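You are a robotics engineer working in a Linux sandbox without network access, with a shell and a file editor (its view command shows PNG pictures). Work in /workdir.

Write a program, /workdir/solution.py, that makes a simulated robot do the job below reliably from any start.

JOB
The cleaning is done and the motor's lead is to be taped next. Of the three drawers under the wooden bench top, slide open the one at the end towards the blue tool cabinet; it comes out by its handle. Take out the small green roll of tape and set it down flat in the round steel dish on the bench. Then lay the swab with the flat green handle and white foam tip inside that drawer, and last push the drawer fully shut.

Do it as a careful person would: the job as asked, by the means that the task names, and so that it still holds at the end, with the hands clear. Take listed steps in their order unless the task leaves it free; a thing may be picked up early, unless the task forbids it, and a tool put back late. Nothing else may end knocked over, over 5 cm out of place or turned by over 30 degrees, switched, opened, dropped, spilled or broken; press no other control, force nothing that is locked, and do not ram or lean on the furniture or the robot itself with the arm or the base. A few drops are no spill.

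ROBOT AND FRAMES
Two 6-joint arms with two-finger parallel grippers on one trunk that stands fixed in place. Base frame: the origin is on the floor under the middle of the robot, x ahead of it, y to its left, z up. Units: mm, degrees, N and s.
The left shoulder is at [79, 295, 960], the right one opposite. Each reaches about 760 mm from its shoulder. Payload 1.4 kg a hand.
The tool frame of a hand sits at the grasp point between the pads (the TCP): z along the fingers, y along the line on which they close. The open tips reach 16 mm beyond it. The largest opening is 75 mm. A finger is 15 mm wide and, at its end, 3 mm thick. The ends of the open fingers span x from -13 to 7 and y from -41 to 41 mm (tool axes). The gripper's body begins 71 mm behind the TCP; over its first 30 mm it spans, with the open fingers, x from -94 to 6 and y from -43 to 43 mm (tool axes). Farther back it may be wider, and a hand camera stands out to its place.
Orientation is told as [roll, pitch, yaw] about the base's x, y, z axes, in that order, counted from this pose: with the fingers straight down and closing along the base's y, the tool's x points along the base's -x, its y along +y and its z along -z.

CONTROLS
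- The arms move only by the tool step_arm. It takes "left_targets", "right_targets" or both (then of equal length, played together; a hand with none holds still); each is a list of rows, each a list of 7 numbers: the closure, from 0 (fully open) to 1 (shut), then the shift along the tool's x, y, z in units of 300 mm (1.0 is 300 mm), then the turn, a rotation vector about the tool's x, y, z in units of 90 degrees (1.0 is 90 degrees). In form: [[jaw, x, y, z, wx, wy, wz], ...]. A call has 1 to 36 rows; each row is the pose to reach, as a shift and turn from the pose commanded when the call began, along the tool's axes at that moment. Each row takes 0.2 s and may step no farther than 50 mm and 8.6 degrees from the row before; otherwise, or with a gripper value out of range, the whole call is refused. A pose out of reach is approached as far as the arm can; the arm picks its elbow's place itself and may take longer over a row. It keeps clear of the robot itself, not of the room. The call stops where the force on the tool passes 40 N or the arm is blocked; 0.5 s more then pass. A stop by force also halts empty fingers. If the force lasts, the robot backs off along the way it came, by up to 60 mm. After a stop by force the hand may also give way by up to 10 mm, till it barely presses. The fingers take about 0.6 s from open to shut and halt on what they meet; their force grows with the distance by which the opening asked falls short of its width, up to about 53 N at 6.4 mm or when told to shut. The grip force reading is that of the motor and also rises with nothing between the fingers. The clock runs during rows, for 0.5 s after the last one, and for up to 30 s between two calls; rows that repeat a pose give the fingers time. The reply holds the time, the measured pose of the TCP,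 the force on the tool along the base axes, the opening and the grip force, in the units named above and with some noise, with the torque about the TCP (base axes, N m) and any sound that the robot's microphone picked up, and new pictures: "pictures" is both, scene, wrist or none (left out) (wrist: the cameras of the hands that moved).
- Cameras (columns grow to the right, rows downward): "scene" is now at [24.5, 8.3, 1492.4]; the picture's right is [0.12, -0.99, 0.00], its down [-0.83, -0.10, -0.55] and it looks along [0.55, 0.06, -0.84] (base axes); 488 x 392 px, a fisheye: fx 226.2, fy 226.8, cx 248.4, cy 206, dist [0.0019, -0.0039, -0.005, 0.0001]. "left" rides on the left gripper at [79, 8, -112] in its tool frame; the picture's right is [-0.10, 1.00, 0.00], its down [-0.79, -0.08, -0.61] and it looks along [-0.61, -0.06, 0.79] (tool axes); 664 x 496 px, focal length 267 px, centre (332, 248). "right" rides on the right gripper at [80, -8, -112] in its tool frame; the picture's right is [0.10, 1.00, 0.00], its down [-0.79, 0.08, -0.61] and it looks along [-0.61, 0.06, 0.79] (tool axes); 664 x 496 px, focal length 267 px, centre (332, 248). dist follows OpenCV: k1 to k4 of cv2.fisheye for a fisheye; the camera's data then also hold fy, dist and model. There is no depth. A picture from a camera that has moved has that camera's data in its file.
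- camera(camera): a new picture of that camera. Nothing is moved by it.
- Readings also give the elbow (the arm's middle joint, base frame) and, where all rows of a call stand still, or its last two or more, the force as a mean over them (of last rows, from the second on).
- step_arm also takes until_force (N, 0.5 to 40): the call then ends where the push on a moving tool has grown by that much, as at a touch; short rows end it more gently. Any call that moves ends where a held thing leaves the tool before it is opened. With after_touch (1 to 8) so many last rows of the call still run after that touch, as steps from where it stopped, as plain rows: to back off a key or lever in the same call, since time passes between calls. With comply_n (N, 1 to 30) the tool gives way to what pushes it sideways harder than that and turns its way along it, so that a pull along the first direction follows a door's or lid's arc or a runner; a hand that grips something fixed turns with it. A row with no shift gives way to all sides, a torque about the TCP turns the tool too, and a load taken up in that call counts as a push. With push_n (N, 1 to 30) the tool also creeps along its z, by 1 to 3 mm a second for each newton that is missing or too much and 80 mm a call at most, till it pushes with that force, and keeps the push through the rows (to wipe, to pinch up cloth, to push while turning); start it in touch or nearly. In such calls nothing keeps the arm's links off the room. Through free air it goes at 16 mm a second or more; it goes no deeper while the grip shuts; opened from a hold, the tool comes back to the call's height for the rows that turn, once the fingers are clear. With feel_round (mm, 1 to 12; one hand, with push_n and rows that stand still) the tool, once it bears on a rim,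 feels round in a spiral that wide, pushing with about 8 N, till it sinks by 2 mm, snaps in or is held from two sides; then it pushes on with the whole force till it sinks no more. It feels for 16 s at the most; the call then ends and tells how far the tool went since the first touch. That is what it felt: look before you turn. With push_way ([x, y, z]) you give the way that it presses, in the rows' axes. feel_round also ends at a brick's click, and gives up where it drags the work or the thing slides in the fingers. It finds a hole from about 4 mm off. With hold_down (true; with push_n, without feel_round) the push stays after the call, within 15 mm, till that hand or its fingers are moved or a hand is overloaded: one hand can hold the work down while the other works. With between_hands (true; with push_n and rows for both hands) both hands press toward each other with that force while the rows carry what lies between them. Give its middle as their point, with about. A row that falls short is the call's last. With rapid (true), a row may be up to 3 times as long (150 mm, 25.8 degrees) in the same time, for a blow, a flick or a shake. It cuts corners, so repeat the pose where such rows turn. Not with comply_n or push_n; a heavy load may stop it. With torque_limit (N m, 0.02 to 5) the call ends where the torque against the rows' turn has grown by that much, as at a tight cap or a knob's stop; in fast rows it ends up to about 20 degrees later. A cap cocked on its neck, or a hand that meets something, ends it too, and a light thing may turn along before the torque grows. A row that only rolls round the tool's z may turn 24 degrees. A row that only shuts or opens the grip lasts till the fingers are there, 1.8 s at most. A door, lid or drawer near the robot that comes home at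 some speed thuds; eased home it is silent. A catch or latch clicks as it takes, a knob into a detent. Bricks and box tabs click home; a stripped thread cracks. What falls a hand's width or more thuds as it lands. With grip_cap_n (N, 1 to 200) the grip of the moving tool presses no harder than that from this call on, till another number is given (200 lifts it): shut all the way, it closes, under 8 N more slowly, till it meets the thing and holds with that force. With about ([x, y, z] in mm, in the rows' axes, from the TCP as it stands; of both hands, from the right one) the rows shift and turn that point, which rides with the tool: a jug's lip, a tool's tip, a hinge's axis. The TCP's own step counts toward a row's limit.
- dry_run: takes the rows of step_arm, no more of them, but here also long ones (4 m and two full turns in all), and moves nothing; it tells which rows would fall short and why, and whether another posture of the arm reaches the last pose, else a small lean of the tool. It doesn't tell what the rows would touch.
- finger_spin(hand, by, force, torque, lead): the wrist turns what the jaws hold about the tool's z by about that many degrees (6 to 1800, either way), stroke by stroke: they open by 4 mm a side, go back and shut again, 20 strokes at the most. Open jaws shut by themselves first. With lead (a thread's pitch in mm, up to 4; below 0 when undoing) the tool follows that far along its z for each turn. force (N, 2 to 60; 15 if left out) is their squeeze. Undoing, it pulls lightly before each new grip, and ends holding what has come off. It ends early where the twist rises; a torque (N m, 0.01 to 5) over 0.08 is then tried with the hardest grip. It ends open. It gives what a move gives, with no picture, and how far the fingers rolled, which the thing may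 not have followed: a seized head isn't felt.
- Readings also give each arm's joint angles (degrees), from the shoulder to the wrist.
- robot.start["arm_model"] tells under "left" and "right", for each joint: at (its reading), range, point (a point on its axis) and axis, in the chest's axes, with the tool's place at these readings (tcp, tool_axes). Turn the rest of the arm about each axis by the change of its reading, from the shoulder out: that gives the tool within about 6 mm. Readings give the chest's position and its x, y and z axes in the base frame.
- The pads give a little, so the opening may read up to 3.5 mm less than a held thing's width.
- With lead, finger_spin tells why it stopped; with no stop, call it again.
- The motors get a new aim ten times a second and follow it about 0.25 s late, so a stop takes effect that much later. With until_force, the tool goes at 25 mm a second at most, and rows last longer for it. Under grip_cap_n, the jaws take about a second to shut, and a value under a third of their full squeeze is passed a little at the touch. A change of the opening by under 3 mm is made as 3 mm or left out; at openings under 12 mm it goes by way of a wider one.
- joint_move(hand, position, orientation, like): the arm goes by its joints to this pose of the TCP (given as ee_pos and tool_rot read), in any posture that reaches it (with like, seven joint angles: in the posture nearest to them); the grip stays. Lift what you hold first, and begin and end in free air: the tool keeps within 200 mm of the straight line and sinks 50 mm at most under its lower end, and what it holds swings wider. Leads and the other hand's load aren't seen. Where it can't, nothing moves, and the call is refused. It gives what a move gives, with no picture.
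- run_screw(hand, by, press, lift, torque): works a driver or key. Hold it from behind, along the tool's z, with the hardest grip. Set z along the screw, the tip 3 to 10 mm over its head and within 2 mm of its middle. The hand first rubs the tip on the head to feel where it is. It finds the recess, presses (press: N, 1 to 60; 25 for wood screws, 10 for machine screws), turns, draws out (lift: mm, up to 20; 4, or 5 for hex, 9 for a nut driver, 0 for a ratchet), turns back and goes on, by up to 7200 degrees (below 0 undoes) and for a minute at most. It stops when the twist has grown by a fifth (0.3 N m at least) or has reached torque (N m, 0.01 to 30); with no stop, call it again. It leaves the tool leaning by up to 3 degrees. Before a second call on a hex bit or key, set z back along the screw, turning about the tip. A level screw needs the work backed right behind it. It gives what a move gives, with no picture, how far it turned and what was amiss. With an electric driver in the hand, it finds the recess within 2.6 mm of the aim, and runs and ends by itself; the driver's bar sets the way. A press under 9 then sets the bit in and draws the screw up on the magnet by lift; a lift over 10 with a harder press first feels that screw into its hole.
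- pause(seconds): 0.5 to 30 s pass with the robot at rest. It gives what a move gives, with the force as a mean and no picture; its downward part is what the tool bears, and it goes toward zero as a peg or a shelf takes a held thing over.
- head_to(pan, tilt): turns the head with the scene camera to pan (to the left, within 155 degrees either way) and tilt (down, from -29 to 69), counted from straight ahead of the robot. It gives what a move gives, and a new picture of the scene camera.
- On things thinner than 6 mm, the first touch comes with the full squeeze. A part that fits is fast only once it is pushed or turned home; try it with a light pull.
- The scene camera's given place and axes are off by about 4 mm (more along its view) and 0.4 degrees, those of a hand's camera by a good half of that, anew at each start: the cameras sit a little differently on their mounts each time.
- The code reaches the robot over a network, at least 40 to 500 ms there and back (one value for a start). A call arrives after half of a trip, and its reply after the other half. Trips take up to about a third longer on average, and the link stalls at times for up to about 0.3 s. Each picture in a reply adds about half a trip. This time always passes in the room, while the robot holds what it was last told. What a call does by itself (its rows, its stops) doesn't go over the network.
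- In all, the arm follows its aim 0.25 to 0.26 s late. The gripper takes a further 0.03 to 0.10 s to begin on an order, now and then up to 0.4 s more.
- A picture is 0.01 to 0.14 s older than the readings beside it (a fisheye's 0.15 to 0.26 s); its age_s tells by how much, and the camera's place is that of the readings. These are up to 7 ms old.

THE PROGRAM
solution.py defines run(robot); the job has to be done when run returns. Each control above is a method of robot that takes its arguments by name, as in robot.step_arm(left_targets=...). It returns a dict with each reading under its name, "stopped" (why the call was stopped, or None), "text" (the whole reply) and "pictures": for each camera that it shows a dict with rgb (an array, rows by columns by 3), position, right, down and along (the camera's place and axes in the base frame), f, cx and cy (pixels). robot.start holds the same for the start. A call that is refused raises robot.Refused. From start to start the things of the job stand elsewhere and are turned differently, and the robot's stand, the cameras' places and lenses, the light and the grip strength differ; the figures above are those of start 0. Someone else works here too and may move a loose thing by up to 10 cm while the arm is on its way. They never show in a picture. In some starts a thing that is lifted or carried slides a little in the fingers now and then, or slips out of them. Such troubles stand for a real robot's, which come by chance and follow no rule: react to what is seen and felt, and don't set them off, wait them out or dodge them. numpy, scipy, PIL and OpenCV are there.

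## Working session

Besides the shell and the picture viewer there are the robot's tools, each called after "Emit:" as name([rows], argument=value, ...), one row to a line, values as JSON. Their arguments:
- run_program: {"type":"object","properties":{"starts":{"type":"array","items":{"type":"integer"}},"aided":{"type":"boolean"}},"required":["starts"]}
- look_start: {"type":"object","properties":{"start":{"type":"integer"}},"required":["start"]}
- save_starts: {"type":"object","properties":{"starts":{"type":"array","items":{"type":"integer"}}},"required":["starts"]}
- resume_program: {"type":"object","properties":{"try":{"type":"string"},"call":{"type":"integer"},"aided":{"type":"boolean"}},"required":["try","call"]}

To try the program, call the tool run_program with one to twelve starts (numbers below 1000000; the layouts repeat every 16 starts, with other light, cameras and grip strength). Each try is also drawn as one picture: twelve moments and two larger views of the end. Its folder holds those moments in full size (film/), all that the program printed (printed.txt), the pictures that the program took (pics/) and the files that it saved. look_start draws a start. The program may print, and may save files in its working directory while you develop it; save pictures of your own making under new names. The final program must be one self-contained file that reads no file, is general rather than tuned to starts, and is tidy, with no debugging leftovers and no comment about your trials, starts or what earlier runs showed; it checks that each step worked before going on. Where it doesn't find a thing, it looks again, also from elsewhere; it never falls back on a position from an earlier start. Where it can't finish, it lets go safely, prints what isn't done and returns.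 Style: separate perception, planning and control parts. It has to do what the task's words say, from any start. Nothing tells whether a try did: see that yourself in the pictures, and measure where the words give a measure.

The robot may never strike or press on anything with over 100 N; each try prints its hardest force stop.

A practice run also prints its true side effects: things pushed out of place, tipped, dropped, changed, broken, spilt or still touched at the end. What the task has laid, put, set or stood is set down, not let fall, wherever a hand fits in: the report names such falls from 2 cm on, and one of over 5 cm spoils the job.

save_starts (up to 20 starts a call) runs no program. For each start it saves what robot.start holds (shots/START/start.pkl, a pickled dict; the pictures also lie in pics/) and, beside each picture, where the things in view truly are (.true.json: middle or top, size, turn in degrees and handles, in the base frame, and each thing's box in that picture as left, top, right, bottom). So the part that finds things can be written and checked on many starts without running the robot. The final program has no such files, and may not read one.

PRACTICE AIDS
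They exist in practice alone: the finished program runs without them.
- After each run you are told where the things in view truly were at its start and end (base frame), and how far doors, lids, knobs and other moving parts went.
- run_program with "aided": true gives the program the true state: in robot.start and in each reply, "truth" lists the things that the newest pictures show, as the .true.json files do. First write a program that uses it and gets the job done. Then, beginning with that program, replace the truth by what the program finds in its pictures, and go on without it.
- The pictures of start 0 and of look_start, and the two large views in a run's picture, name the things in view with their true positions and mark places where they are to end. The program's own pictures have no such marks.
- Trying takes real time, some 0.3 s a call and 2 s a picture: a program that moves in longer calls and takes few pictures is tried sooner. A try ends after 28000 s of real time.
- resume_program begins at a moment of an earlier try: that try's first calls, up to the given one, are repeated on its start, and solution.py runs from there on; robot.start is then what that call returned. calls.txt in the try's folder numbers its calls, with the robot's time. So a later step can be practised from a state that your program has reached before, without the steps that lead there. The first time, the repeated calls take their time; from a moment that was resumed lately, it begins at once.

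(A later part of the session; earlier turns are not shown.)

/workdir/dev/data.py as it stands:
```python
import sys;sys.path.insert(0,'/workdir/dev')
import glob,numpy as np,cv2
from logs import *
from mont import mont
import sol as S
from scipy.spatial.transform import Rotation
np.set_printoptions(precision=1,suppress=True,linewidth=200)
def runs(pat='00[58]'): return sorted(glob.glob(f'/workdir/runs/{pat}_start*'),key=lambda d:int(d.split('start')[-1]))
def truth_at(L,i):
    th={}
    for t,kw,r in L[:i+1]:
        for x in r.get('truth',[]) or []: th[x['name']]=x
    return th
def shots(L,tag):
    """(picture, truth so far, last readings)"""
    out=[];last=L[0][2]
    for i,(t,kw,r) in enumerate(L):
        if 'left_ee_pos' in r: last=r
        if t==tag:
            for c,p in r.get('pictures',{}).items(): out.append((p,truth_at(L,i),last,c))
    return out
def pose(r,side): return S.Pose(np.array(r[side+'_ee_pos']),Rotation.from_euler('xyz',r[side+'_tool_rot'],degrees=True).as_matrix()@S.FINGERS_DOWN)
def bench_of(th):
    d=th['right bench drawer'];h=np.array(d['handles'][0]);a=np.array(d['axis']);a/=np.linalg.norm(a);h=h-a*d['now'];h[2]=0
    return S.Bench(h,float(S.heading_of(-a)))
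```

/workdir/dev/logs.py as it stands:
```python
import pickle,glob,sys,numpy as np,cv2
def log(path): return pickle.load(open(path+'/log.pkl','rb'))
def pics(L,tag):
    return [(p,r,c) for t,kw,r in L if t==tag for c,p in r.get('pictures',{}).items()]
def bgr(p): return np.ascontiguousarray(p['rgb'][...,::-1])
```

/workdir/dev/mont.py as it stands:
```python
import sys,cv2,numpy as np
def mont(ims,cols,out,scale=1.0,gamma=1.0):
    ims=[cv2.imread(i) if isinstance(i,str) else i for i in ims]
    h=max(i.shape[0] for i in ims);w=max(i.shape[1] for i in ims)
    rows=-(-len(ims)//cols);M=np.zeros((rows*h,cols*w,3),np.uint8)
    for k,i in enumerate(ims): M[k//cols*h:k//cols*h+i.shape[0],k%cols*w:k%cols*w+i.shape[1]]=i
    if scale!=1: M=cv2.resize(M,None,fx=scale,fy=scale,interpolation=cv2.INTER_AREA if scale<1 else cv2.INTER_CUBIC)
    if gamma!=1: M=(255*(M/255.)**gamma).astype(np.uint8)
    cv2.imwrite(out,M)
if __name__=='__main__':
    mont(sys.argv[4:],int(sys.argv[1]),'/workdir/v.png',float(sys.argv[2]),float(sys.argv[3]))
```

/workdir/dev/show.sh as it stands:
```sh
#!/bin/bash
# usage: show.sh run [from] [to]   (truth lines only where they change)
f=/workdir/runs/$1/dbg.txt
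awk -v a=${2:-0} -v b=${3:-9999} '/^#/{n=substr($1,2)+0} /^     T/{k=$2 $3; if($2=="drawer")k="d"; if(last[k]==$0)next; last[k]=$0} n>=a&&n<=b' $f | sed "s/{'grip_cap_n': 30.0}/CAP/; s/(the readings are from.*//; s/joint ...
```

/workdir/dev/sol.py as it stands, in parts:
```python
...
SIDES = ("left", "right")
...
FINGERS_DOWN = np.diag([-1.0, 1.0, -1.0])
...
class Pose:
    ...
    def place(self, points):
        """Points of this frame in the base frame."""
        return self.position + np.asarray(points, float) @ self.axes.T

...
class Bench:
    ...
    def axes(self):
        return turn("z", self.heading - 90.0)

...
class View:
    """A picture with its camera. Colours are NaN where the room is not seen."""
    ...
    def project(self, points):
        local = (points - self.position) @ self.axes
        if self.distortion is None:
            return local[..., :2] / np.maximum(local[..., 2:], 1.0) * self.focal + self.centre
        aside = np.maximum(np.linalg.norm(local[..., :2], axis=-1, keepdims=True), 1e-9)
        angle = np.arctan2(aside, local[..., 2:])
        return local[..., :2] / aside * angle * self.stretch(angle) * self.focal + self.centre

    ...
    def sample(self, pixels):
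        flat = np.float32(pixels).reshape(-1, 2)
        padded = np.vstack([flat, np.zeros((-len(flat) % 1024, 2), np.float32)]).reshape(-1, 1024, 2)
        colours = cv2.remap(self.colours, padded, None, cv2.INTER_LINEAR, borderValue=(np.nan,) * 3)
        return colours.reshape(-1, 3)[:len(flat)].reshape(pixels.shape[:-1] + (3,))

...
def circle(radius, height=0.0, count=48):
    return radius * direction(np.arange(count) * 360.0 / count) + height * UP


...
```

```bash
cd /workdir && d=$(ls runs | grep '^022.*133') && dev/show.sh $d 20 75 | grep -v -E "^#.*(pause|camera)" | cut -c1-190
```

```text
#20 t=55.2 l n=2 p=[248.7 316.3 687.4] F=[0.2 0.6 -0.2] o=8.7 g=28.3   
#21 t=56.8 l n=3 p=[247.1 315.1 687.6] F=[-0.1 0.5 -0.9] o=43.5 g=0.0 CAP  
#22 t=58.5 l n=4 p=[240.2 357.3 701.0] F=[-0.2 -1.1 -2.0] o=43.5 g=0.1   
#23 t=64.7 l n=25 p=[-119.9 517.0 1002.6] F=[4.1 -3.4 -4.0] o=43.5 g=0.0   
#24 head_to {'pan': 9.33421421923928 'tilt': 55.0} 
     T tape [261.0 180.0 677.0] 128.0 0
OPENED 301.67
LOCATED tape [249.7 188.2 677. ] 0.0 [ 650.2 -142.3  800. ]
TAKE right t40.0 h-255 [251.6 181.1 683.6] hov[  0.   0. 110.] peek34 goal=False q=[ 62.8  61.1  90.   -2.9  25.6 -34.7]
#25 t=73.6 r n=22 p=[327.2 -205.0 1004.9] F=[-0.8 -1.0 0.5] o=75.0 g=0.1   
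#26 t=78.5 r n=20 p=[266.5 153.3 812.8] F=[-0.2 1.1 1.9] o=75.0 g=0.1   
   fit tape_outline 0.73 0.93 [ 0.6  0.7 -0.8  0.7 -1.2 -0.3  0.   0.   0. ]
SEEN tape [266.8 175.8 683.3] 0.0 [ 1.9  2.3 -2.9]
#29 t=84.3 r n=2 p=[269.8 171.5 802.9] F=[-0.8 -1.5 0.1] o=75.0 g=0.0   
#30 t=86.3 r n=6 p=[267.7 164.5 720.8] F=[-1.3 -1.5 3.3] o=75.0 g=0.1   
#31 t=87.4 r n=1 p=[271.1 176.0 728.6] F=[2.6 1.6 -0.3] o=75.0 g=0.1   
#32 t=88.5 r n=1 p=[268.7 166.3 722.7] F=[2.4 5.0 -3.9] o=75.0 g=0.1   
#33 t=89.5 r n=1 p=[267.5 168.2 723.6] F=[1.3 2.3 -2.3] o=75.0 g=0.1   
   fit tape_outline 0.68 0.89 [ 0.1 -0.2  0.2 -0.3  0.6  0.1  0.   0.   0. ]
SEEN tape [263.6 179.7 683.6] 0.0 [ 2.2  1.9 -2.5]
#36 t=94.6 r n=3 p=[267.3 178.0 708.6] F=[-2.4 -4.4 2.9] o=75.0 g=0.0   
     T drawer 303.8
     T tape [261.0 180.0 677.0] 127.0 0
#37 t=96.1 r n=3 p=[267.1 178.0 707.4] F=[-0.7 -1.5 4.8] o=75.0 g=0.3   
     T tape [261.0 181.0 678.0] 127.0 0
#38 t=97.1 r n=1 p=[268.1 182.4 707.2] F=[-2.4 -5.5 6.9] o=75.0 g=0.1   
     T tape [262.0 185.0 678.0] 128.0 0
OFFSET 16.91 [16.6  5.4 16.7]
SETBACK the fingers came down beside the tape
#39 t=98.6 r n=3 p=[265.0 168.5 721.8] F=[1.5 1.0 -3.2] o=75.0 g=0.0   
     T tape [260.0 183.0 677.0] 129.0 0
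#40 t=100.6 r n=6 p=[265.4 173.9 802.6] F=[-0.6 -0.3 -3.9] o=75.0 g=0.2   
#41 t=111.3 r n=30 p=[272.4 -584.5 1043.1] F=[-1.0 3.3 -3.6] o=75.0 g=0.2   
#42 t=114.8 r n=13 p=[-121.0 -518.9 1003.5] F=[0.7 -0.3 -1.4] o=75.0 g=0.1   
#43 head_to {'pan': 9.33421421923928 'tilt': 55.0} 
OPENED 301.67
LOCATED tape [248.2 190.3 677. ] 0.0 [ 650.2 -144.4  800. ]
TAKE right t35.0 h-210 [254.1 186.9 684.1] hov[  0.   0. 110.] peek34 goal=False q=[ 61.8  80.2  43.5  55.2  35.  -87.8]
#44 t=123.0 r n=22 p=[333.1 -217.5 1004.5] F=[-0.7 -0.6 -0.1] o=75.0 g=0.0   
#45 t=128.1 r n=21 p=[292.3 173.0 810.4] F=[-7.0 -9.3 -0.3] o=75.0 g=0.0   
   fit tape_outline 0.72 0.92 [ 0.5  0.6 -0.2  1.6 -0.8  0.7  0.   0.   0. ]
SEEN tape [268.2 181.8 686.9] 0.0 [ 1.9  2.2 -0.6]
#48 t=132.7 r n=2 p=[273.0 177.8 795.3] F=[4.1 5.2 0.4] o=75.0 g=0.1   
#49 t=134.6 r n=5 p=[273.0 177.9 726.4] F=[-5.3 -7.5 1.6] o=75.0 g=0.1   
   fit tape_outline 0.71 0.91 [-0.2 -0.1 -0.1 -0.7  0.5  0.   0.   0.   0. ]
SEEN tape [263.9 185.9 685.4] 0.0 [ 1.4  1.9 -0.9]
#52 t=139.4 r n=3 p=[271.5 188.6 710.6] F=[-3.7 -7.2 2.6] o=75.0 g=0.1   
#53 t=140.7 r n=2 p=[273.5 187.6 710.0] F=[3.5 5.4 4.1] o=74.9 g=0.0   
     T tape [260.0 183.0 678.0] 129.0 0
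#54 t=141.9 r n=2 p=[271.2 188.4 709.6] F=[-0.8 -1.7 5.5] o=74.9 g=0.0   
OFFSET 17.12 [ 9.9  6.4 22.5]
SETBACK the fingers came down beside the tape
#55 t=143.6 r n=4 p=[264.1 174.6 717.8] F=[2.5 4.0 -3.9] o=75.0 g=0.1   
     T tape [257.0 178.0 677.0] 129.0 0
#56 t=145.6 r n=6 p=[274.1 183.9 806.4] F=[0.3 1.4 -2.2] o=75.0 g=0.1   
#57 t=153.1 r n=22 p=[443.7 -336.3 1064.2] F=[2.5 -0.4 0.2] o=75.0 g=0.1   
#58 t=158.1 r n=21 p=[-121.0 -518.4 1003.5] F=[1.4 1.8 -0.1] o=75.0 g=0.1   
#59 head_to {'pan': 9.33421421923928 'tilt': 55.0} 
OPENED 301.67
LOCATED tape [246.  185.3 677. ] 0.0 [ 650.  -144.4  800. ]
TAKE right t40.0 h-255 [247.9 178.2 683.6] hov[  0.   0. 110.] peek34 goal=False q=[ 63.1  60.5  91.5  -4.   25.4 -34.5]
#60 t=170.4 r n=22 p=[329.5 -206.0 1004.9] F=[-2.0 -2.1 -0.8] o=75.0 g=0.0   
#61 t=175.2 r n=20 p=[263.1 150.4 812.4] F=[-0.4 0.8 2.4] o=75.0 g=0.0   
   fit tape_outline 0.72 0.93 [ 0.6  0.7 -0.9  0.7 -1.2 -0.5  0.   0.   0. ]
SEEN tape [263.3 172.8 683.2] 0.0 [ 2.2  2.4 -3. ]
#64 t=179.9 r n=2 p=[266.4 169.0 803.7] F=[-2.4 -2.7 2.1] o=75.0 g=0.1   
#65 t=182.0 r n=6 p=[263.5 163.6 721.9] F=[-0.8 -0.6 3.1] o=75.0 g=0.1   
#66 t=183.0 r n=1 p=[267.5 168.4 726.3] F=[-3.1 -3.4 2.1] o=75.0 g=0.0   
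#67 t=184.0 r n=1 p=[265.7 165.9 723.4] F=[0.2 1.3 0.8] o=75.0 g=0.1   
   fit tape_outline 0.69 0.89 [-0.2 -0.2  0.1 -0.1  0.5  0.6  0.   0.   0. ]
SEEN tape [261.7 176.1 682.9] 0.0 [ 1.8  1.9 -2.8]
#70 t=188.8 r n=3 p=[265.7 174.1 707.8] F=[-2.0 -5.3 3.3] o=75.0 g=0.0   
     T tape [258.0 180.0 677.0] 127.0 0
#71 t=190.0 r n=2 p=[265.2 174.2 707.3] F=[1.1 -0.2 4.2] o=75.0 g=0.0   
     T tape [258.0 181.0 678.0] 127.0 0
#72 t=191.0 r n=1 p=[266.0 178.5 707.1] F=[-2.0 -4.9 6.7] o=75.0 g=0.0   
     T tape [259.0 185.0 678.0] 127.0 0
OFFSET 17.55 [16.9  5.1 17.3]
SETBACK the fingers came down beside the tape
#73 t=192.4 r n=3 p=[263.6 164.7 720.6] F=[2.1 3.4 -2.8] o=75.0 g=0.3   
     T tape [256.0 181.0 677.0] 131.0 0
#74 t=194.5 r n=6 p=[266.4 171.5 802.5] F=[0.2 0.2 -2.1] o=75.0 g=0.0   
#75 t=204.5 r n=30 p=[268.6 -581.3 1044.1] F=[-2.7 4.8 -3.9] o=75.0 g=0.0   
```

```bash
cd /workdir && for s in 130 140 142 143; do echo == $s; n=$(grep -n "^SHUT" runs/022_start$s/dbg.txt | head -1 | cut -d: -f1); a=$(head -$n runs/022_start$s/dbg.txt | grep '^#' | tail -1 | sed 's/#\([0-9]*\).*/\1/'); dev/show.sh 022_start$s $((a-13)) $((a+1)) | grep -v -E "^#.*(pause|camera)|T swab|T tape|T dish" | cut -c1-150; done; echo == 134;  dev/show.sh 022_start134 108 160 | grep -v -E "^#.*(pause|camera)|T swab|T tape|T dish" | cut -c1-190
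```

```text
== 130
#121 t=240.8 l n=8 p=[399.3 150.0 702.3] F=[-3.9 2.9 3.4] o=9.8 g=29.3   
     T drawer 197.0
#122 t=243.0 l n=8 p=[475.5 73.3 702.2] F=[-7.4 4.8 4.6] o=9.8 g=29.3   
     T drawer 89.8
#123 t=244.2 l n=3 p=[505.7 42.9 702.6] F=[-6.0 3.1 3.6] o=9.8 g=29.2   
     T drawer 47.4
#124 t=251.9 l n=36 p=[539.4 9.4 703.0] F=[-10.2 3.9 5.9] o=9.8 g=29.3 {'until_force': 15.0}  
     T drawer 0.4
#125 t=255.4 l n=36 p=[538.9 9.2 703.5] F=[0.4 0.9 -0.5] o=9.8 g=28.4 {'until_force': 18.0} stopped in row 15 (left hand): the force on the tool chang
     T drawer 0.8
#126 t=256.2 l n=1 p=[539.0 9.2 703.4] F=[1.0 1.0 -0.9] o=9.8 g=29.1   
#127 t=257.6 l n=3 p=[539.9 9.0 703.4] F=[0.3 0.5 -0.4] o=44.0 g=0.0 CAP  
     T drawer 0.7
#128 t=259.0 l n=4 p=[535.1 46.8 714.5] F=[2.3 -1.7 -2.3] o=44.0 g=0.0   
#129 t=268.7 l n=36 p=[-99.4 525.0 1008.1] F=[4.2 -3.3 -4.4] o=44.0 g=0.1   
#130 t=269.7 l n=2 p=[-125.5 500.6 1015.6] F=[2.6 -1.2 -2.9] o=44.0 g=0.1   
#131 t=277.6 l n=36 p=[534.2 82.2 733.9] F=[-3.7 1.5 4.8] o=75.0 g=0.0   
#132 t=278.6 l n=2 p=[525.3 82.6 718.1] F=[-3.0 2.1 2.8] o=75.0 g=0.1   
   fit front_outline 0.95 0.99 [ 0.5 -1.  -0.2  0.  -0.1  0.1  0.   0.  -0.1]
HANDLE [ 2.8 -0.7 -1.8] [ 1.6 -3.6 -0.6]
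SHUT 0.88
#135 t=292.3 l n=36 p=[22.5 607.7 1019.8] F=[1.5 -2.6 -4.3] o=75.0 g=0.1   
== 140
#121 t=293.2 l n=8 p=[407.6 223.0 699.8] F=[-3.7 2.2 0.4] o=9.5 g=33.3   
     T drawer 195.1
#122 t=295.5 l n=8 p=[483.6 144.8 701.1] F=[-4.9 2.5 2.9] o=9.5 g=33.2   
     T drawer 88.2
#123 t=296.8 l n=3 p=[511.7 116.4 701.8] F=[-3.9 2.7 2.1] o=9.5 g=32.8   
     T drawer 48.9
#124 t=304.8 l n=36 p=[546.4 80.8 702.1] F=[-7.3 3.7 5.7] o=9.5 g=33.4 {'until_force': 15.0}  ['heard: thud']
     T drawer -0.0
#125 t=308.9 l n=36 p=[545.4 80.9 702.9] F=[1.5 0.8 0.0] o=9.4 g=32.1 {'until_force': 18.0} stopped in row 17 (left hand): the force on the tool chang
     T drawer 1.0
#126 t=309.9 l n=1 p=[545.5 81.0 702.8] F=[0.7 1.2 -0.7] o=9.4 g=32.1   
     T drawer 0.9
#127 t=311.4 l n=3 p=[547.2 81.0 701.8] F=[1.9 1.2 -1.3] o=44.5 g=0.1 CAP  
#128 t=312.7 l n=3 p=[534.6 117.8 713.9] F=[4.6 -0.6 -6.3] o=44.5 g=0.0   
#129 t=322.9 l n=36 p=[-102.8 507.6 1002.1] F=[0.8 1.1 -2.4] o=44.5 g=0.0   
#130 t=324.0 l n=2 p=[-124.2 498.4 1014.1] F=[3.9 -3.4 -4.1] o=44.5 g=0.0   
#131 t=332.1 l n=35 p=[545.4 153.1 734.4] F=[-5.4 0.7 5.9] o=75.0 g=0.0   
#132 t=333.3 l n=2 p=[536.3 152.5 718.8] F=[-3.8 0.0 0.8] o=75.0 g=0.1   
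   fit front_outline 0.93 0.99 [ 0.5 -1.  -0.3 -0.3  0.1 -0.5  0.   0.  -0. ]
HANDLE [ 6.1 -4.7 -1.9] [ 1.7 -3.4 -1.2]
SHUT 1.96
#135 t=346.1 l n=32 p=[-124.7 497.5 1017.2] F=[2.4 -2.4 -2.2] o=75.0 g=0.0   
CPU 72.99
== 142
#102 t=256.8 l n=8 p=[483.1 75.2 697.8] F=[-5.3 2.8 4.0] o=9.2 g=28.5   
     T drawer 94.1
#103 t=258.4 l n=4 p=[517.1 40.9 698.3] F=[-6.8 3.3 4.4] o=9.2 g=28.5   
     T drawer 46.4
#104 t=266.4 l n=36 p=[549.9 7.4 699.0] F=[-12.3 6.2 8.1] o=9.2 g=28.9 {'until_force': 15.0}  
     T drawer -0.0
#105 t=270.6 l n=36 p=[549.2 6.9 700.1] F=[1.5 0.5 0.4] o=9.2 g=27.5 {'until_force': 18.0} stopped in row 18 (left hand): the force on the tool change
     T drawer 1.3
#106 t=271.6 l n=1 p=[549.3 6.9 700.0] F=[0.8 0.9 -0.1] o=9.2 g=27.3   
     T drawer 1.2
#107 t=273.2 l n=3 p=[551.2 7.1 699.0] F=[2.0 0.0 -2.6] o=44.2 g=0.0 CAP  
#108 t=274.5 l n=3 p=[541.3 43.1 710.2] F=[4.2 -1.7 -3.1] o=44.2 g=0.1   
#109 t=284.9 l n=36 p=[-89.6 530.0 1015.0] F=[3.2 -3.3 -4.2] o=44.2 g=0.1   
#110 t=286.1 l n=2 p=[-128.7 501.2 1013.1] F=[2.4 -2.4 -2.3] o=44.2 g=0.0   
#111 t=294.3 l n=36 p=[531.4 80.0 732.5] F=[-6.1 2.4 5.7] o=75.1 g=0.0   
#112 t=295.5 l n=2 p=[523.9 82.2 719.5] F=[-2.8 -0.1 2.0] o=75.1 g=0.0   
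#113 t=296.5 l n=1 p=[517.4 83.3 714.4] F=[1.4 0.0 0.9] o=75.1 g=0.0   
   fit front_outline 0.94 0.99 [ 0.2 -0.   0.2  0.2  0.1 -0.6  0.   0.  -0.1]
HANDLE [-4.9  2.3 -6. ] [ 0.9 -0.1  0.6]
SHUT 1.88
#116 t=311.4 l n=36 p=[-61.7 553.9 1005.4] F=[2.2 -3.3 -3.2] o=75.1 g=0.0   
== 143
#148 t=351.0 l n=36 p=[457.9 9.8 711.8] F=[-6.3 6.1 7.7] o=9.9 g=33.1 {'until_force': 15.0}  ['heard: thud']
     T drawer -0.0
#149 t=356.2 l n=36 p=[458.0 10.6 711.5] F=[0.3 1.3 -0.6] o=9.7 g=33.3 {'until_force': 18.0} stopped in row 23 (left hand): the force on the tool chan
     T drawer 1.0
#150 t=356.9 l n=1 p=[458.1 10.6 711.4] F=[0.7 0.7 -0.6] o=9.7 g=33.3   
#151 t=358.5 l n=3 p=[459.1 9.1 710.9] F=[1.6 0.3 -2.1] o=43.7 g=0.1 CAP  
#152 t=359.7 l n=3 p=[454.5 45.9 720.2] F=[3.5 -2.5 -6.8] o=43.7 g=0.0   
#153 t=369.8 l n=36 p=[-44.8 585.8 1024.7] F=[1.8 -1.3 -4.5] o=43.7 g=0.1   
#154 t=371.1 l n=4 p=[-124.5 500.4 1020.0] F=[-0.2 0.7 -0.2] o=43.7 g=0.1   
#155 t=379.1 l n=36 p=[469.2 87.6 734.9] F=[-2.5 1.6 5.7] o=74.9 g=0.1   
#156 t=380.1 l n=1 p=[470.2 86.2 730.7] F=[-0.7 1.9 4.1] o=74.9 g=0.0   
#157 t=381.0 l n=2 p=[462.9 87.1 717.3] F=[-2.9 1.5 5.6] o=74.9 g=0.3   
#158 t=382.0 l n=2 p=[464.3 88.7 719.0] F=[-0.3 -0.8 -2.3] o=74.9 g=0.1   
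#159 t=382.7 l n=1 p=[458.6 88.9 717.9] F=[2.5 -0.6 -2.3] o=74.9 g=0.0   
   fit front_outline 0.91 0.99 [-0.1 -0.6 -0.2 -0.2  0.1  1.6  0.   0.   0. ]
HANDLE [ 3.6 -4.1  9.9] [-0.3 -2.  -0.7]
SHUT 1.5
#162 t=394.5 l n=32 p=[-123.9 499.9 1019.9] F=[2.8 -2.4 -2.7] o=74.9 g=0.1   
CPU 103.67
== 134
#108 t=201.8 l n=1 p=[302.4 500.9 823.3] F=[0.0 -1.0 1.3] o=43.9 g=0.0   
#109 t=202.5 l n=1 p=[303.6 500.2 818.4] F=[0.3 2.2 7.2] o=43.9 g=0.0   
#110 t=203.3 l n=1 p=[302.9 501.7 818.0] F=[1.5 -0.6 11.2] o=44.0 g=0.3   
OFFSET -2.78 [-1.3 -0.6  8.7]
#111 t=204.1 l n=1 p=[303.0 501.3 818.7] F=[-3.0 -2.9 0.7] o=43.9 g=0.1   
#112 t=206.6 l n=3 p=[303.0 501.1 818.8] F=[-0.3 -1.5 0.9] o=11.2 g=26.8 CAP  
#113 t=207.8 l n=3 p=[307.4 502.3 850.7] F=[-2.3 -1.8 -2.3] o=11.2 g=27.3   
#114 t=209.0 l n=3 p=[302.1 501.7 893.6] F=[1.1 0.6 -2.4] o=11.2 g=27.1   
PUT left t10.0 h-0 [570.7 280.3 684.6] hov[ 0.  0. 70.] peek27 goal=True q=[-2.1 77.  47.8 45.2  0.4 -2.1]
#115 t=214.9 l n=16 p=[577.2 281.1 762.8] F=[5.3 0.3 -1.0] o=11.2 g=27.0   
#116 t=216.4 l n=4 p=[568.4 279.1 714.5] F=[-10.6 0.3 2.0] o=11.2 g=27.0   
#117 t=217.4 l n=2 p=[577.2 281.5 700.4] F=[0.8 0.2 1.6] o=11.2 g=27.0   
#118 t=218.3 l n=2 p=[571.3 278.9 691.9] F=[-3.6 1.1 1.5] o=11.2 g=26.5   
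#119 t=219.3 l n=2 p=[577.3 281.0 687.5] F=[-13.9 0.2 3.5] o=11.2 g=27.3   
#120 t=220.3 l n=2 p=[577.2 278.8 686.2] F=[7.9 0.6 1.4] o=11.2 g=26.6   
#121 t=221.2 l n=2 p=[577.3 281.5 685.4] F=[7.7 -0.7 4.6] o=11.2 g=27.5   
LOWERED 0.77
#122 t=222.2 l n=2 p=[577.2 281.0 686.9] F=[-5.4 -0.3 1.3] o=11.2 g=26.8   
#123 t=223.6 l n=3 p=[577.3 280.9 686.9] F=[-1.0 0.4 0.0] o=23.2 g=0.1 CAP  
#124 t=224.8 l n=3 p=[567.3 279.4 714.2] F=[10.7 0.0 -1.8] o=23.2 g=0.0   
#125 t=226.1 l n=4 p=[578.0 282.1 763.6] F=[-0.1 -0.3 -2.8] o=23.2 g=0.2   
#126 t=233.3 l n=32 p=[-123.0 519.3 1001.9] F=[-2.0 4.1 2.4] o=23.2 g=0.2   
#127 head_to {'pan': 47.37766173731839 'tilt': 55.0} 
OPENED 288.6
LOCATED swab [575.2 287.9 673.5] 0.0 [205.6 631.3 800. ]
#128 t=245.8 l n=36 p=[495.5 88.5 818.6] F=[1.2 -1.7 1.4] o=74.6 g=0.0   
#129 t=246.9 l n=3 p=[485.1 97.8 738.7] F=[1.8 -2.4 0.6] o=74.6 g=0.0   
#130 t=247.9 l n=2 p=[472.1 109.0 719.9] F=[-7.4 9.1 3.4] o=74.6 g=0.1   
   fit front_outline 0.59 0.73 [-0.6 -0.8 -0.2  0.3 -1.   0.4  0.   0.   0.2]
HANDLE [  5.9 -13.4   1.5] [-1.9 -2.8 -0.8]
#133 t=252.8 l n=2 p=[481.4 95.3 719.6] F=[6.7 -6.5 -3.8] o=43.6 g=0.0   
#134 t=253.5 l n=1 p=[480.8 94.4 721.7] F=[6.8 -8.7 -4.7] o=43.6 g=0.1   
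#135 t=254.5 l n=2 p=[491.5 108.8 714.7] F=[7.1 -11.1 -5.1] o=43.6 g=0.1   
#136 t=256.7 l n=8 p=[506.8 122.0 709.3] F=[2.0 -3.9 -0.4] o=43.6 g=0.0 {'until_force': 16.0}  
#137 t=259.3 l n=3 p=[505.8 124.0 707.3] F=[3.5 -6.0 -0.3] o=10.0 g=33.5 CAP  
#138 t=261.4 l n=8 p=[506.4 225.4 707.9] F=[2.1 -7.1 -0.1] o=9.9 g=32.4   
     T drawer 195.0
#139 t=263.6 l n=8 p=[505.5 333.4 708.4] F=[2.0 -4.6 -0.4] o=9.9 g=33.4   
     T drawer 89.7
#140 t=264.8 l n=3 p=[505.2 371.0 708.6] F=[2.0 -3.9 0.2] o=9.9 g=32.6   
     T drawer 53.2
#141 t=272.6 l n=36 p=[504.7 421.5 708.8] F=[0.2 -4.6 -0.3] o=9.9 g=32.5 {'until_force': 15.0}  
     T drawer 4.2
#142 t=278.0 l n=36 p=[504.5 425.4 708.5] F=[0.1 -2.1 1.0] o=9.9 g=31.6 {'until_force': 18.0} stopped in row 24 (left hand): the force on the tool changed by as much as was asked; the comman
     T drawer -0.0
#143 t=283.4 l n=36 p=[504.5 425.4 708.2] F=[-4.1 -1.2 2.7] o=9.9 g=32.0 {'until_force': 21.0} stopped in row 24 (left hand): the force on the tool changed by as much as was asked; the comma
     T drawer 0.0
#144 t=284.2 l n=1 p=[504.5 425.4 708.1] F=[-6.1 -2.2 3.9] o=9.9 g=32.0   
     T drawer -0.0
#145 t=286.4 l n=3 p=[504.9 424.6 708.5] F=[-1.7 0.0 1.2] o=43.8 g=0.0 CAP  
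#146 t=287.7 l n=4 p=[486.0 400.6 731.3] F=[3.2 1.3 -5.0] o=43.8 g=0.0   
#147 t=295.4 l n=33 p=[-115.2 525.8 1013.3] F=[0.0 0.4 -0.1] o=43.8 g=0.1   
#148 t=301.0 l n=24 p=[445.8 435.8 1017.6] F=[5.7 1.0 0.7] o=74.8 g=0.1   
#149 t=303.8 l n=11 p=[462.2 382.3 741.2] F=[-1.3 -1.1 2.1] o=74.8 g=0.0   
#150 t=304.8 l n=2 p=[445.8 383.2 729.6] F=[1.0 -0.1 2.4] o=74.8 g=0.0   
   fit front_outline 0.67 0.8 [-0.2 -0.8  0.1  0.2 -0.5 -0.7  0.   0.   0.2]
HANDLE [ 1.9 -5.3  3.7] [-0.7 -3.   0.2]
SHUT 3.93
SETBACK the drawer is still ajar
#153 t=315.0 l n=32 p=[-96.5 549.4 1003.7] F=[2.8 -1.7 -4.4] o=74.8 g=0.1   
#154 t=315.9 l n=2 p=[-113.6 524.1 1011.3] F=[2.7 -1.7 -3.4] o=74.8 g=0.0   
#155 t=323.4 l n=32 p=[506.3 363.2 749.3] F=[-10.6 3.7 3.2] o=74.8 g=0.2   
#156 t=324.2 l n=1 p=[497.9 362.2 738.9] F=[5.3 -1.7 -1.5] o=74.8 g=0.1   
#157 t=324.9 l n=1 p=[497.8 361.7 738.7] F=[-1.8 1.8 0.7] o=74.8 g=0.1   
#158 t=325.7 l n=1 p=[499.8 361.2 742.1] F=[-1.6 0.7 -0.5] o=74.8 g=0.1   
#159 t=326.5 l n=1 p=[499.8 359.9 739.8] F=[2.7 -0.4 -1.7] o=74.8 g=0.0   
```

```bash
cd /workdir && cat dev/vp.py; for d in runs/022_*; do echo $d $(grep -h "^TAKE" $d/dbg.txt | head -1 | cut -c1-22) "|" $(grep -h "^DISH" $d/dbg.txt | head -3 | sed 's/DISH (array(\[\([^]]*\)\]).*/[\1]/' | tr -d ' ') "|" $(grep -h OFFSET $d/dbg.txt | head -5| sed 's/OFFSET//'); done; grep -n "camera" runs/022_start133/dbg.txt | head -8
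```

```text
"""usage: vp.py run:n ...  -> v.png montage of the pictures of these calls"""
from data import *
ims=[]
for a in sys.argv[1:]:
    d,ns=a.split(':');L=log('/workdir/runs/'+d)
    for n in ns.split(','):
        for t,kw,r in L:
            if kw.get('n')==int(n):
                for p in r['pictures'].values():
                    im=cv2.resize((255*(bgr(p)/255.)**.8).astype(np.uint8),(664,496));cv2.putText(im,f'{d}#{n}',(5,20),0,0.6,(0,255,255));ims.append(im)
mont(ims,min(3,len(ims)),'/workdir/v.png',1.0 if len(ims)<3 else .9)
runs/022_start119 TAKE right t35.0 h-45 | [2.3,-0.5,11.5] [2.4,-0.3,11.6] | 21.44 [15. -9.5 23.8] 15.12 [ 9.1 -0.9 21. ] -1.03 [-2.3 5.4 7.7] -2.26 [ 1.3 -3. 5. ] 2.04 [ 3.1 4.5 12.9]
runs/022_start128 TAKE left t30.0 h-45 [ | [3.5,-0.4,8.] [4.3,-0.4,7.] | -0.99 [ 3.2 -0.1 5.5] 0.45 [ 0.6 -0.5 12.8]
runs/022_start129 TAKE left t35.0 h90 [3 | [-5.1,2.1,13.4] [-4.8,2.3,12.5] | -2.39 [-3.2 2.4 8. ] -8.93 [1. 2.4 2. ]
runs/022_start130 TAKE right t20.0 h75 [ | [-0.8,0.3,15.7] [0.5,0.1,13.5] | 2.7 [ 1.4 2.6 10.7] -1.27 [ 0.9 0.3 10.1]
runs/022_start131 TAKE left t40.0 h-45 [ | [3.,0.3,5.3] [3.1,0.3,5.4] | -4.35 [ 0.3 -0.2 2.8] -2.74 [-1. -0.2 9.7]
runs/022_start133 TAKE right t40.0 h-255 | [-0.3,-4.6,20.] [-1.2,-4.5,21.] | 16.91 [16.6 5.4 16.7] 17.12 [ 9.9 6.4 22.5] 17.55 [16.9 5.1 17.3] 12.75 [-1. 2.8 22.8] 5.24 [ 4.1 1.8 12.4]
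runs/022_start134 TAKE left t-5.0 h60 [5 | [-2.9,-0.7,13.8] [-1.6,-0.3,12.2] [-2.7,-0.1,14.8] | -2.63 [-0.9 5.7 6.4] 1.64 [1.9 0.2 9.4] -2.78 [-1.3 -0.6 8.7]
runs/022_start138 TAKE left t50.0 h-30 [ | [5.5,-0.2,5.7] [5.5,0.5,5.7] | 2.06 [4.9 2.6 5.9] 10.0 [ 5.1 -13.6 17.8] 1.39 [ 1.6 -1.1 13.8]
runs/022_start140 TAKE right t20.0 h-225 | [-5.7,0.7,14.8] [-5.,0.,13.9] | 1.62 [-1.8 2.2 10.7] -1.92 [ 0.8 -0.6 10.1]
runs/022_start142 TAKE right t25.0 h-225 | [-4.6,-2.7,16.6] [-3.5,-2.2,15.1] | 3.52 [ 2.1 1.2 11.4] -2.78 [ 0.2 -0.6 8.7]
runs/022_start143 TAKE right t-10.0 h45 | [-0.5,0.8,17.9] [-0.5,0.6,17.4] | -0.49 [ 3.6 -0.4 9.4] 1.93 [ 1.3 -0.6 10.2] -2.83 [ 0.4 -0.9 8.6]
runs/022_start167 TAKE right t35.0 h-45 | [-1.,-1.8,14.7] [-1.,-1.4,15.1] | None [-8. 3.1 1.4] 0.83 [-1.9 5.8 10.9] 0.46 [ 2.6 0.5 11.5]
43:#11 camera {'camera': 'left'} 
120:#28 camera {'camera': 'right'} 
157:#35 camera {'camera': 'right'} 
224:#47 camera {'camera': 'right'} 
246:#51 camera {'camera': 'right'} 
313:#63 camera {'camera': 'right'} 
345:#69 camera {'camera': 'right'} 
412:#81 camera {'camera': 'left'} 
```

```bash
cd /workdir/dev && cat data.py | head -40; grep -E "^(TAKE|PUT)" ../runs/022_start133/dbg.txt | cut -c1-60; cat > t24.py <<'E'
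from data import *
from sol import *
ims=[]
for a in sys.argv[1:]:
    d,n=a.split(':');L=log('/workdir/runs/'+d)
    for t,kw,r in L:
        if kw.get('n')==int(n):
            side=kw['camera'];p=r['pictures'][side]
            prev=[x for x in L if x[1].get('n')==int(n)-1][0][2]
            pose=Pose(np.array(prev[side+'_ee_pos']),Rotation.from_euler('xyz',prev[side+'_tool_rot'],degrees=True).as_matrix()@FINGERS_DOWN)
            o=prev[side+'_opening'];v=View(p)
            print(a,o,(v.position-pose.position)@pose.axes,v.focal,v.centre,(pose.axes.T@v.axes).round(3).tolist())
            im=(255*(bgr(p)/255.)**.6).astype(np.uint8)
            for s in(-1,1):
                pts=[(6,s*o/2,z) for z in (16,0,-20,-40)]+[(-5,s*o/2,16),(6,s*(o/2+3),16)]
                for x,y in v.project(pose.place(pts)): cv2.circle(im,(int(round(x)),int(round(y))),1,(0,0,255),-1)
            ims.append(cv2.resize(im[200:496,130:540],None,fx=2,fy=2,interpolation=cv2.INTER_CUBIC))
mont(ims,2,'/workdir/v.png',1.0)
E
OMP_NUM_THREADS=1 python t24.py 022_start133:35 022_start133:11 022_start128:11 022_start142:11
```

```text
import sys;sys.path.insert(0,'/workdir/dev')
import glob,numpy as np,cv2
from logs import *
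from mont import mont
import sol as S
from scipy.spatial.transform import Rotation
np.set_printoptions(precision=1,suppress=True,linewidth=200)
def runs(pat='00[58]'): return sorted(glob.glob(f'/workdir/runs/{pat}_start*'),key=lambda d:int(d.split('start')[-1]))
def truth_at(L,i):
    th={}
    for t,kw,r in L[:i+1]:
        for x in r.get('truth',[]) or []: th[x['name']]=x
    return th
def shots(L,tag):
    """(picture, truth so far, last readings)"""
    out=[];last=L[0][2]
    for i,(t,kw,r) in enumerate(L):
        if 'left_ee_pos' in r: last=r
        if t==tag:
            for c,p in r.get('pictures',{}).items(): out.append((p,truth_at(L,i),last,c))
    return out
def pose(r,side): return S.Pose(np.array(r[side+'_ee_pos']),Rotation.from_euler('xyz',r[side+'_tool_rot'],degrees=True).as_matrix()@S.FINGERS_DOWN)
def bench_of(th):
    d=th['right bench drawer'];h=np.array(d['handles'][0]);a=np.array(d['axis']);a/=np.linalg.norm(a);h=h-a*d['now'];h[2]=0
    return S.Bench(h,float(S.heading_of(-a)))
TAKE right t40.0 h-255 [251.6 181.1 683.6] hov[  0.   0. 110
TAKE right t35.0 h-210 [254.1 186.9 684.1] hov[  0.   0. 110
TAKE right t40.0 h-255 [247.9 178.2 683.6] hov[  0.   0. 110
TAKE left t-20.0 h-15 [246.4 188.5 686.1] hov[  0.   0. 110.
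TAKE right t20.0 h-225 [270.6 163.9 684.8] hov[ 0.  0. 90.] 
PUT right t35.0 h15 [ 643.7 -146.1  818.6] hov[-13.6  -3.6  
TAKE right t5.0 h55 [ 454.7 -179.3  817. ] hov[-1.2 -1.7 70.
PUT right t5.0 h60 [303.4 120.3 684.4] hov[ 0.  0. 70.] peek
022_start133:35 75.0 [  79.4   -8.  -112. ] [266.9 266.9] [332. 248.] [[0.097, -0.786, -0.61], [0.995, 0.077, 0.059], [0.0, -0.613, 0.79]]
022_start133:11 75.0 [  79.6    8.3 -112.1] [266.9 266.9] [332. 248.] [[-0.097, -0.786, -0.61], [0.995, -0.077, -0.06], [0.0, -0.613, 0.79]]Traceback (most recent call last):
  File "/workdir/dev/t24.py", line 8, in <module>
    side=kw['camera'];p=r['pictures'][side]
         ~~^^^^^^^^^^
KeyError: 'camera'
```

```bash
cd /workdir/dev && grep -n "camera" ../runs/022_start128/dbg.txt | head -3;  grep -n "camera" ../runs/022_start142/dbg.txt | head -4; a=$(grep "camera" ../runs/022_start128/dbg.txt | sed -n 3p | sed 's/#\([0-9]*\).*/\1/'); b=$(grep "camera" ../runs/022_start142/dbg.txt | sed -n 3p | sed 's/#\([0-9]*\).*/\1/'); OMP_NUM_THREADS=1 python t24.py 022_start133:35 022_start133:11 022_start128:$a 022_start142:$b
```

```text
47:#12 camera {'camera': 'left'} 
132:#31 camera {'camera': 'left'} 
154:#35 camera {'camera': 'left'} 
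43:#11 camera {'camera': 'left'} 
116:#27 camera {'camera': 'right'} 
138:#31 camera {'camera': 'right'} 
202:#43 camera {'camera': 'right'} 
022_start133:35 75.0 [  79.4   -8.  -112. ] [266.9 266.9] [332. 248.] [[0.097, -0.786, -0.61], [0.995, 0.077, 0.059], [0.0, -0.613, 0.79]]
022_start133:11 75.0 [  79.6    8.3 -112.1] [266.9 266.9] [332. 248.] [[-0.097, -0.786, -0.61], [0.995, -0.077, -0.06], [0.0, -0.613, 0.79]]
022_start128:35 74.9 [  79.2    7.3 -111.6] [266.9 266.9] [332. 248.] [[-0.099, -0.787, -0.609], [0.995, -0.078, -0.06], [-0.001, -0.612, 0.791]]
022_start142:31 75.1 [  79.3   -8.3 -111.9] [266.9 266.9] [332. 248.] [[0.098, -0.786, -0.61], [0.995, 0.077, 0.062], [-0.002, -0.613, 0.79]]
```

View /workdir/v.png

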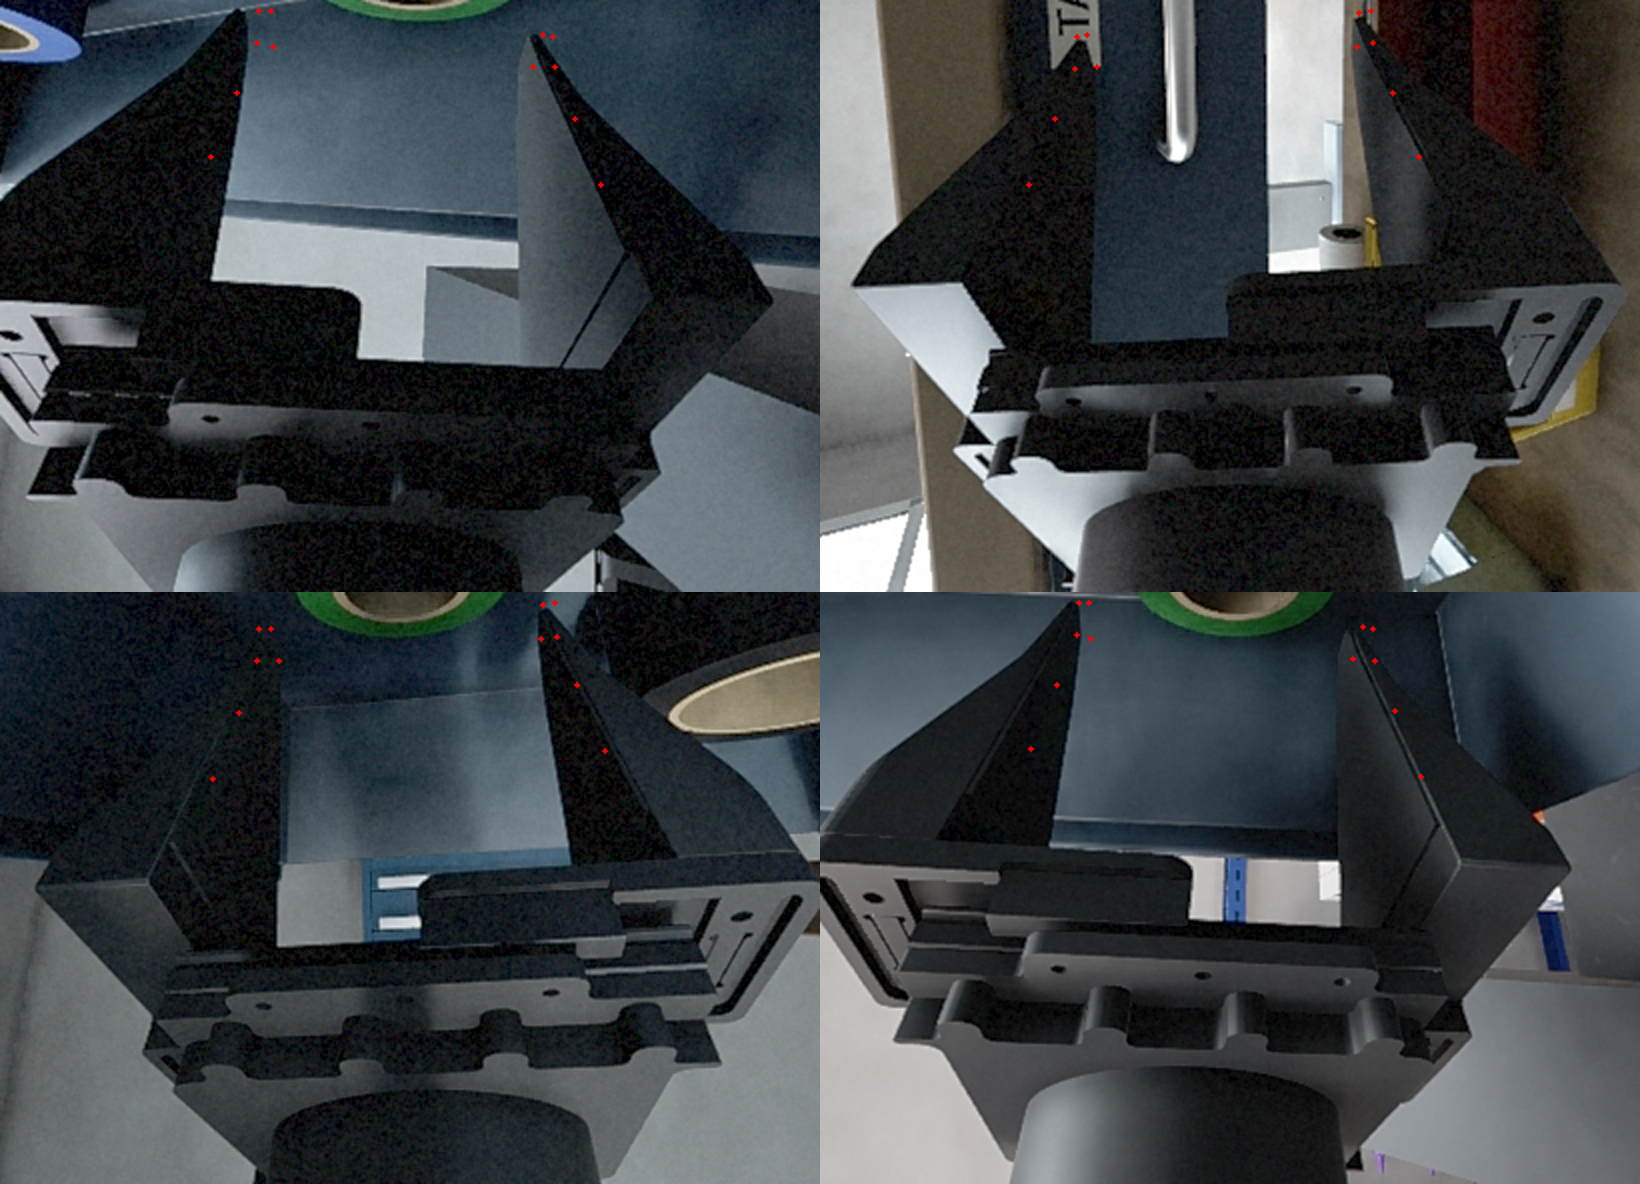

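```bash
cd /workdir/dev && cat logs.py | head -20; cat > t25.py <<'E'
from data import *
from sol import *
import pickle,re
np.set_printoptions(precision=1,suppress=True,linewidth=200)
rises=np.arange(6,60,4.0)
ims=[];res=[]
D=sorted(glob.glob('/workdir/runs/02[2]_start*')+glob.glob('/workdir/runs/01[89]_start*'))
for d in D:
    L=log(d);r=L[0][2]
    for side in SIDES:
        p=r['pictures'][side];ps=pose(r,side);o=r[side+'_opening'];v=View(p)
        shifts=np.arange(-9,9.01,0.25);row=[]
        for s in(-1,1):
            pts=np.c_[-5-0.9*rises,np.full(len(rises),s*o/2),16-rises]
            P=pts+shifts[:,None,None]*[0,1,0]
            a,b=(v.sample(v.project(ps.place(P+[0,k*s*0.8,0]))) for k in(1,-1))
            row.append(shifts[np.nan_to_num((b-a)[...,0]).argmax(0)])
        res.append(row)
        print(d[-12:],side,np.median(row,1),np.std(row,1))
res=np.array(res);print(np.median(res[0::2]-np.median(res[0::2],(1,2),keepdims=True),0));print(np.median(res[1::2]-np.median(res[1::2],(1,2),keepdims=True),0))
E
OMP_NUM_THREADS=1 python t25.py | tail -56
```

```text
import pickle,glob,sys,numpy as np,cv2
def log(path): return pickle.load(open(path+'/log.pkl','rb'))
def pics(L,tag):
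    return [(p,r,c) for t,kw,r in L if t==tag for c,p in r.get('pictures',{}).items()]
def bgr(p): return np.ascontiguousarray(p['rgb'][...,::-1])
018_start121 left [-3.5 -0.2] [3.7 3.9]
018_start121 right [-0.9  3. ] [3.2 3.6]
/018_start99 left [-0.6  1.1] [4.8 2.8]
/018_start99 right [-1.2  4. ] [3.7 3.7]
019_start103 left [4.5 2.6] [3.7 2.1]
019_start103 right [-0.4  3.8] [4.1 4.3]
019_start107 left [0.1 1.8] [4.3 3. ]
019_start107 right [2.6 2. ] [3.2 2.4]
019_start119 left [-1.  0.] [2.8 3. ]
019_start119 right [-0.4  0.8] [3.1 4. ]
019_start132 left [1.5 2.8] [4.  2.7]
019_start132 right [-2.2 -1.5] [3.2 3.2]
019_start135 left [1.5 3.4] [4.6 3.7]
019_start135 right [-1.4 -2.4] [3.7 5. ]
019_start136 left [-1.2  1.9] [4.8 3.3]
019_start136 right [-0.4  2.4] [4.3 1. ]
019_start137 left [-1.5  0.6] [2.7 4.3]
019_start137 right [-0.2  1. ] [3.9 2.4]
019_start139 left [-1.6  1.5] [3.3 1.4]
019_start139 right [1.1 0.5] [3.2 2.7]
019_start151 left [ 0.5 -1.1] [4.6 3.9]
019_start151 right [-3.5  1.4] [2.8 4.2]
/019_start18 left [-0.1  0.8] [3.  3.3]
/019_start18 right [-1.   2.4] [3.9 2.8]
/019_start25 left [1.8 3.2] [4.2 4.6]
/019_start25 right [-0.6  1.9] [4.2 3. ]
s/019_start3 left [-0.4  2.6] [1.  1.6]
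s/019_start3 right [-2.5  2.5] [2.5 2.2]
022_start119 left [-1.  0.] [2.8 3. ]
022_start119 right [-0.4  0.8] [3.1 4. ]
022_start128 left [2.4 0. ] [3.7 4.6]
022_start128 right [1.5 2.6] [4.  4.6]
022_start129 left [-0.9  4.8] [2.5 3.7]
022_start129 right [-0.8  1.6] [1.8 3.3]
022_start130 left [3.  3.9] [3.2 3.1]
022_start130 right [0.2 0.4] [4.9 2.5]
022_start131 left [-1.6  0.2] [3.4 3. ]
022_start131 right [0.5 3. ] [4.2 4.5]
022_start133 left [-1.9 -1. ] [3.3 3.5]
022_start133 right [-6.5 -2. ] [4.2 2.7]
022_start134 left [-2.  -0.2] [0.9 4. ]
022_start134 right [-0.2  4.5] [2.2 0.9]
022_start138 left [ 2.8 -0.5] [5.  3.9]
022_start138 right [-0.8  2.1] [2.9 5.3]
022_start140 left [-1.1  1.5] [4.4 3.3]
022_start140 right [-0.2  1. ] [3.8 3.5]
022_start142 left [1.4 2.4] [5.  2.3]
022_start142 right [-2.8 -1. ] [2.  4.2]
022_start143 left [-6.  1.] [5.7 3.8]
022_start143 right [2.2 2.5] [4.  0.9]
022_start167 left [ 2.  -1.2] [4.  4.3]
022_start167 right [-2.2  1.8] [3.7 3.6]
[[ 1.1  1.3  1.   1.6 -0.2 -0.8 -0.7 -1.  -1.5 -2.2 -2.5 -2.5 -3.  -3.3]
 [ 0.  -0.1 -0.2 -0.1  0.2  0.3  0.5  0.9  1.1  1.4  1.2  3.1  1.6 -3.5]]
[[ 0.  -0.1  0.1  0.  -0.2 -0.6 -1.  -1.4 -1.5 -1.6 -1.2 -2.2  0.5  0. ]
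 [ 3.8 -0.9 -0.8 -0.9  0.1 -0.4  0.4  0.3  1.1  1.6  1.9  2.1  2.4  1.4]]
```

```bash
cd /workdir/dev && cat > t26.py <<'E'
from data import *
from sol import *
ims=[]
for d in sorted(glob.glob('/workdir/runs/022_start*'))[:6]:
    r=log(d)[0][2]
    for side in SIDES:
        p=r['pictures'][side];ps=pose(r,side);o=r[side+'_opening'];v=View(p)
        im=(255*(bgr(p)/255.)**.6).astype(np.uint8)
        im=cv2.resize(im[185:400,170:500],None,fx=1.6,fy=1.6,interpolation=cv2.INTER_CUBIC)
        for s in(-1,1):
            rises=np.arange(0,60,8.0)
            pts=np.c_[-5-0.9*rises,np.full(len(rises),s*o/2),16-rises]
            for x,y in (v.project(ps.place(pts))+.5-[170,185])*1.6-.5: cv2.circle(im,(int(round(x)),int(round(y))),1,(0,0,255),-1)
        ims.append(im)
mont(ims,3,'/workdir/v.png',1.0)
E
OMP_NUM_THREADS=1 python t26.py
```

```text
(no output)
```

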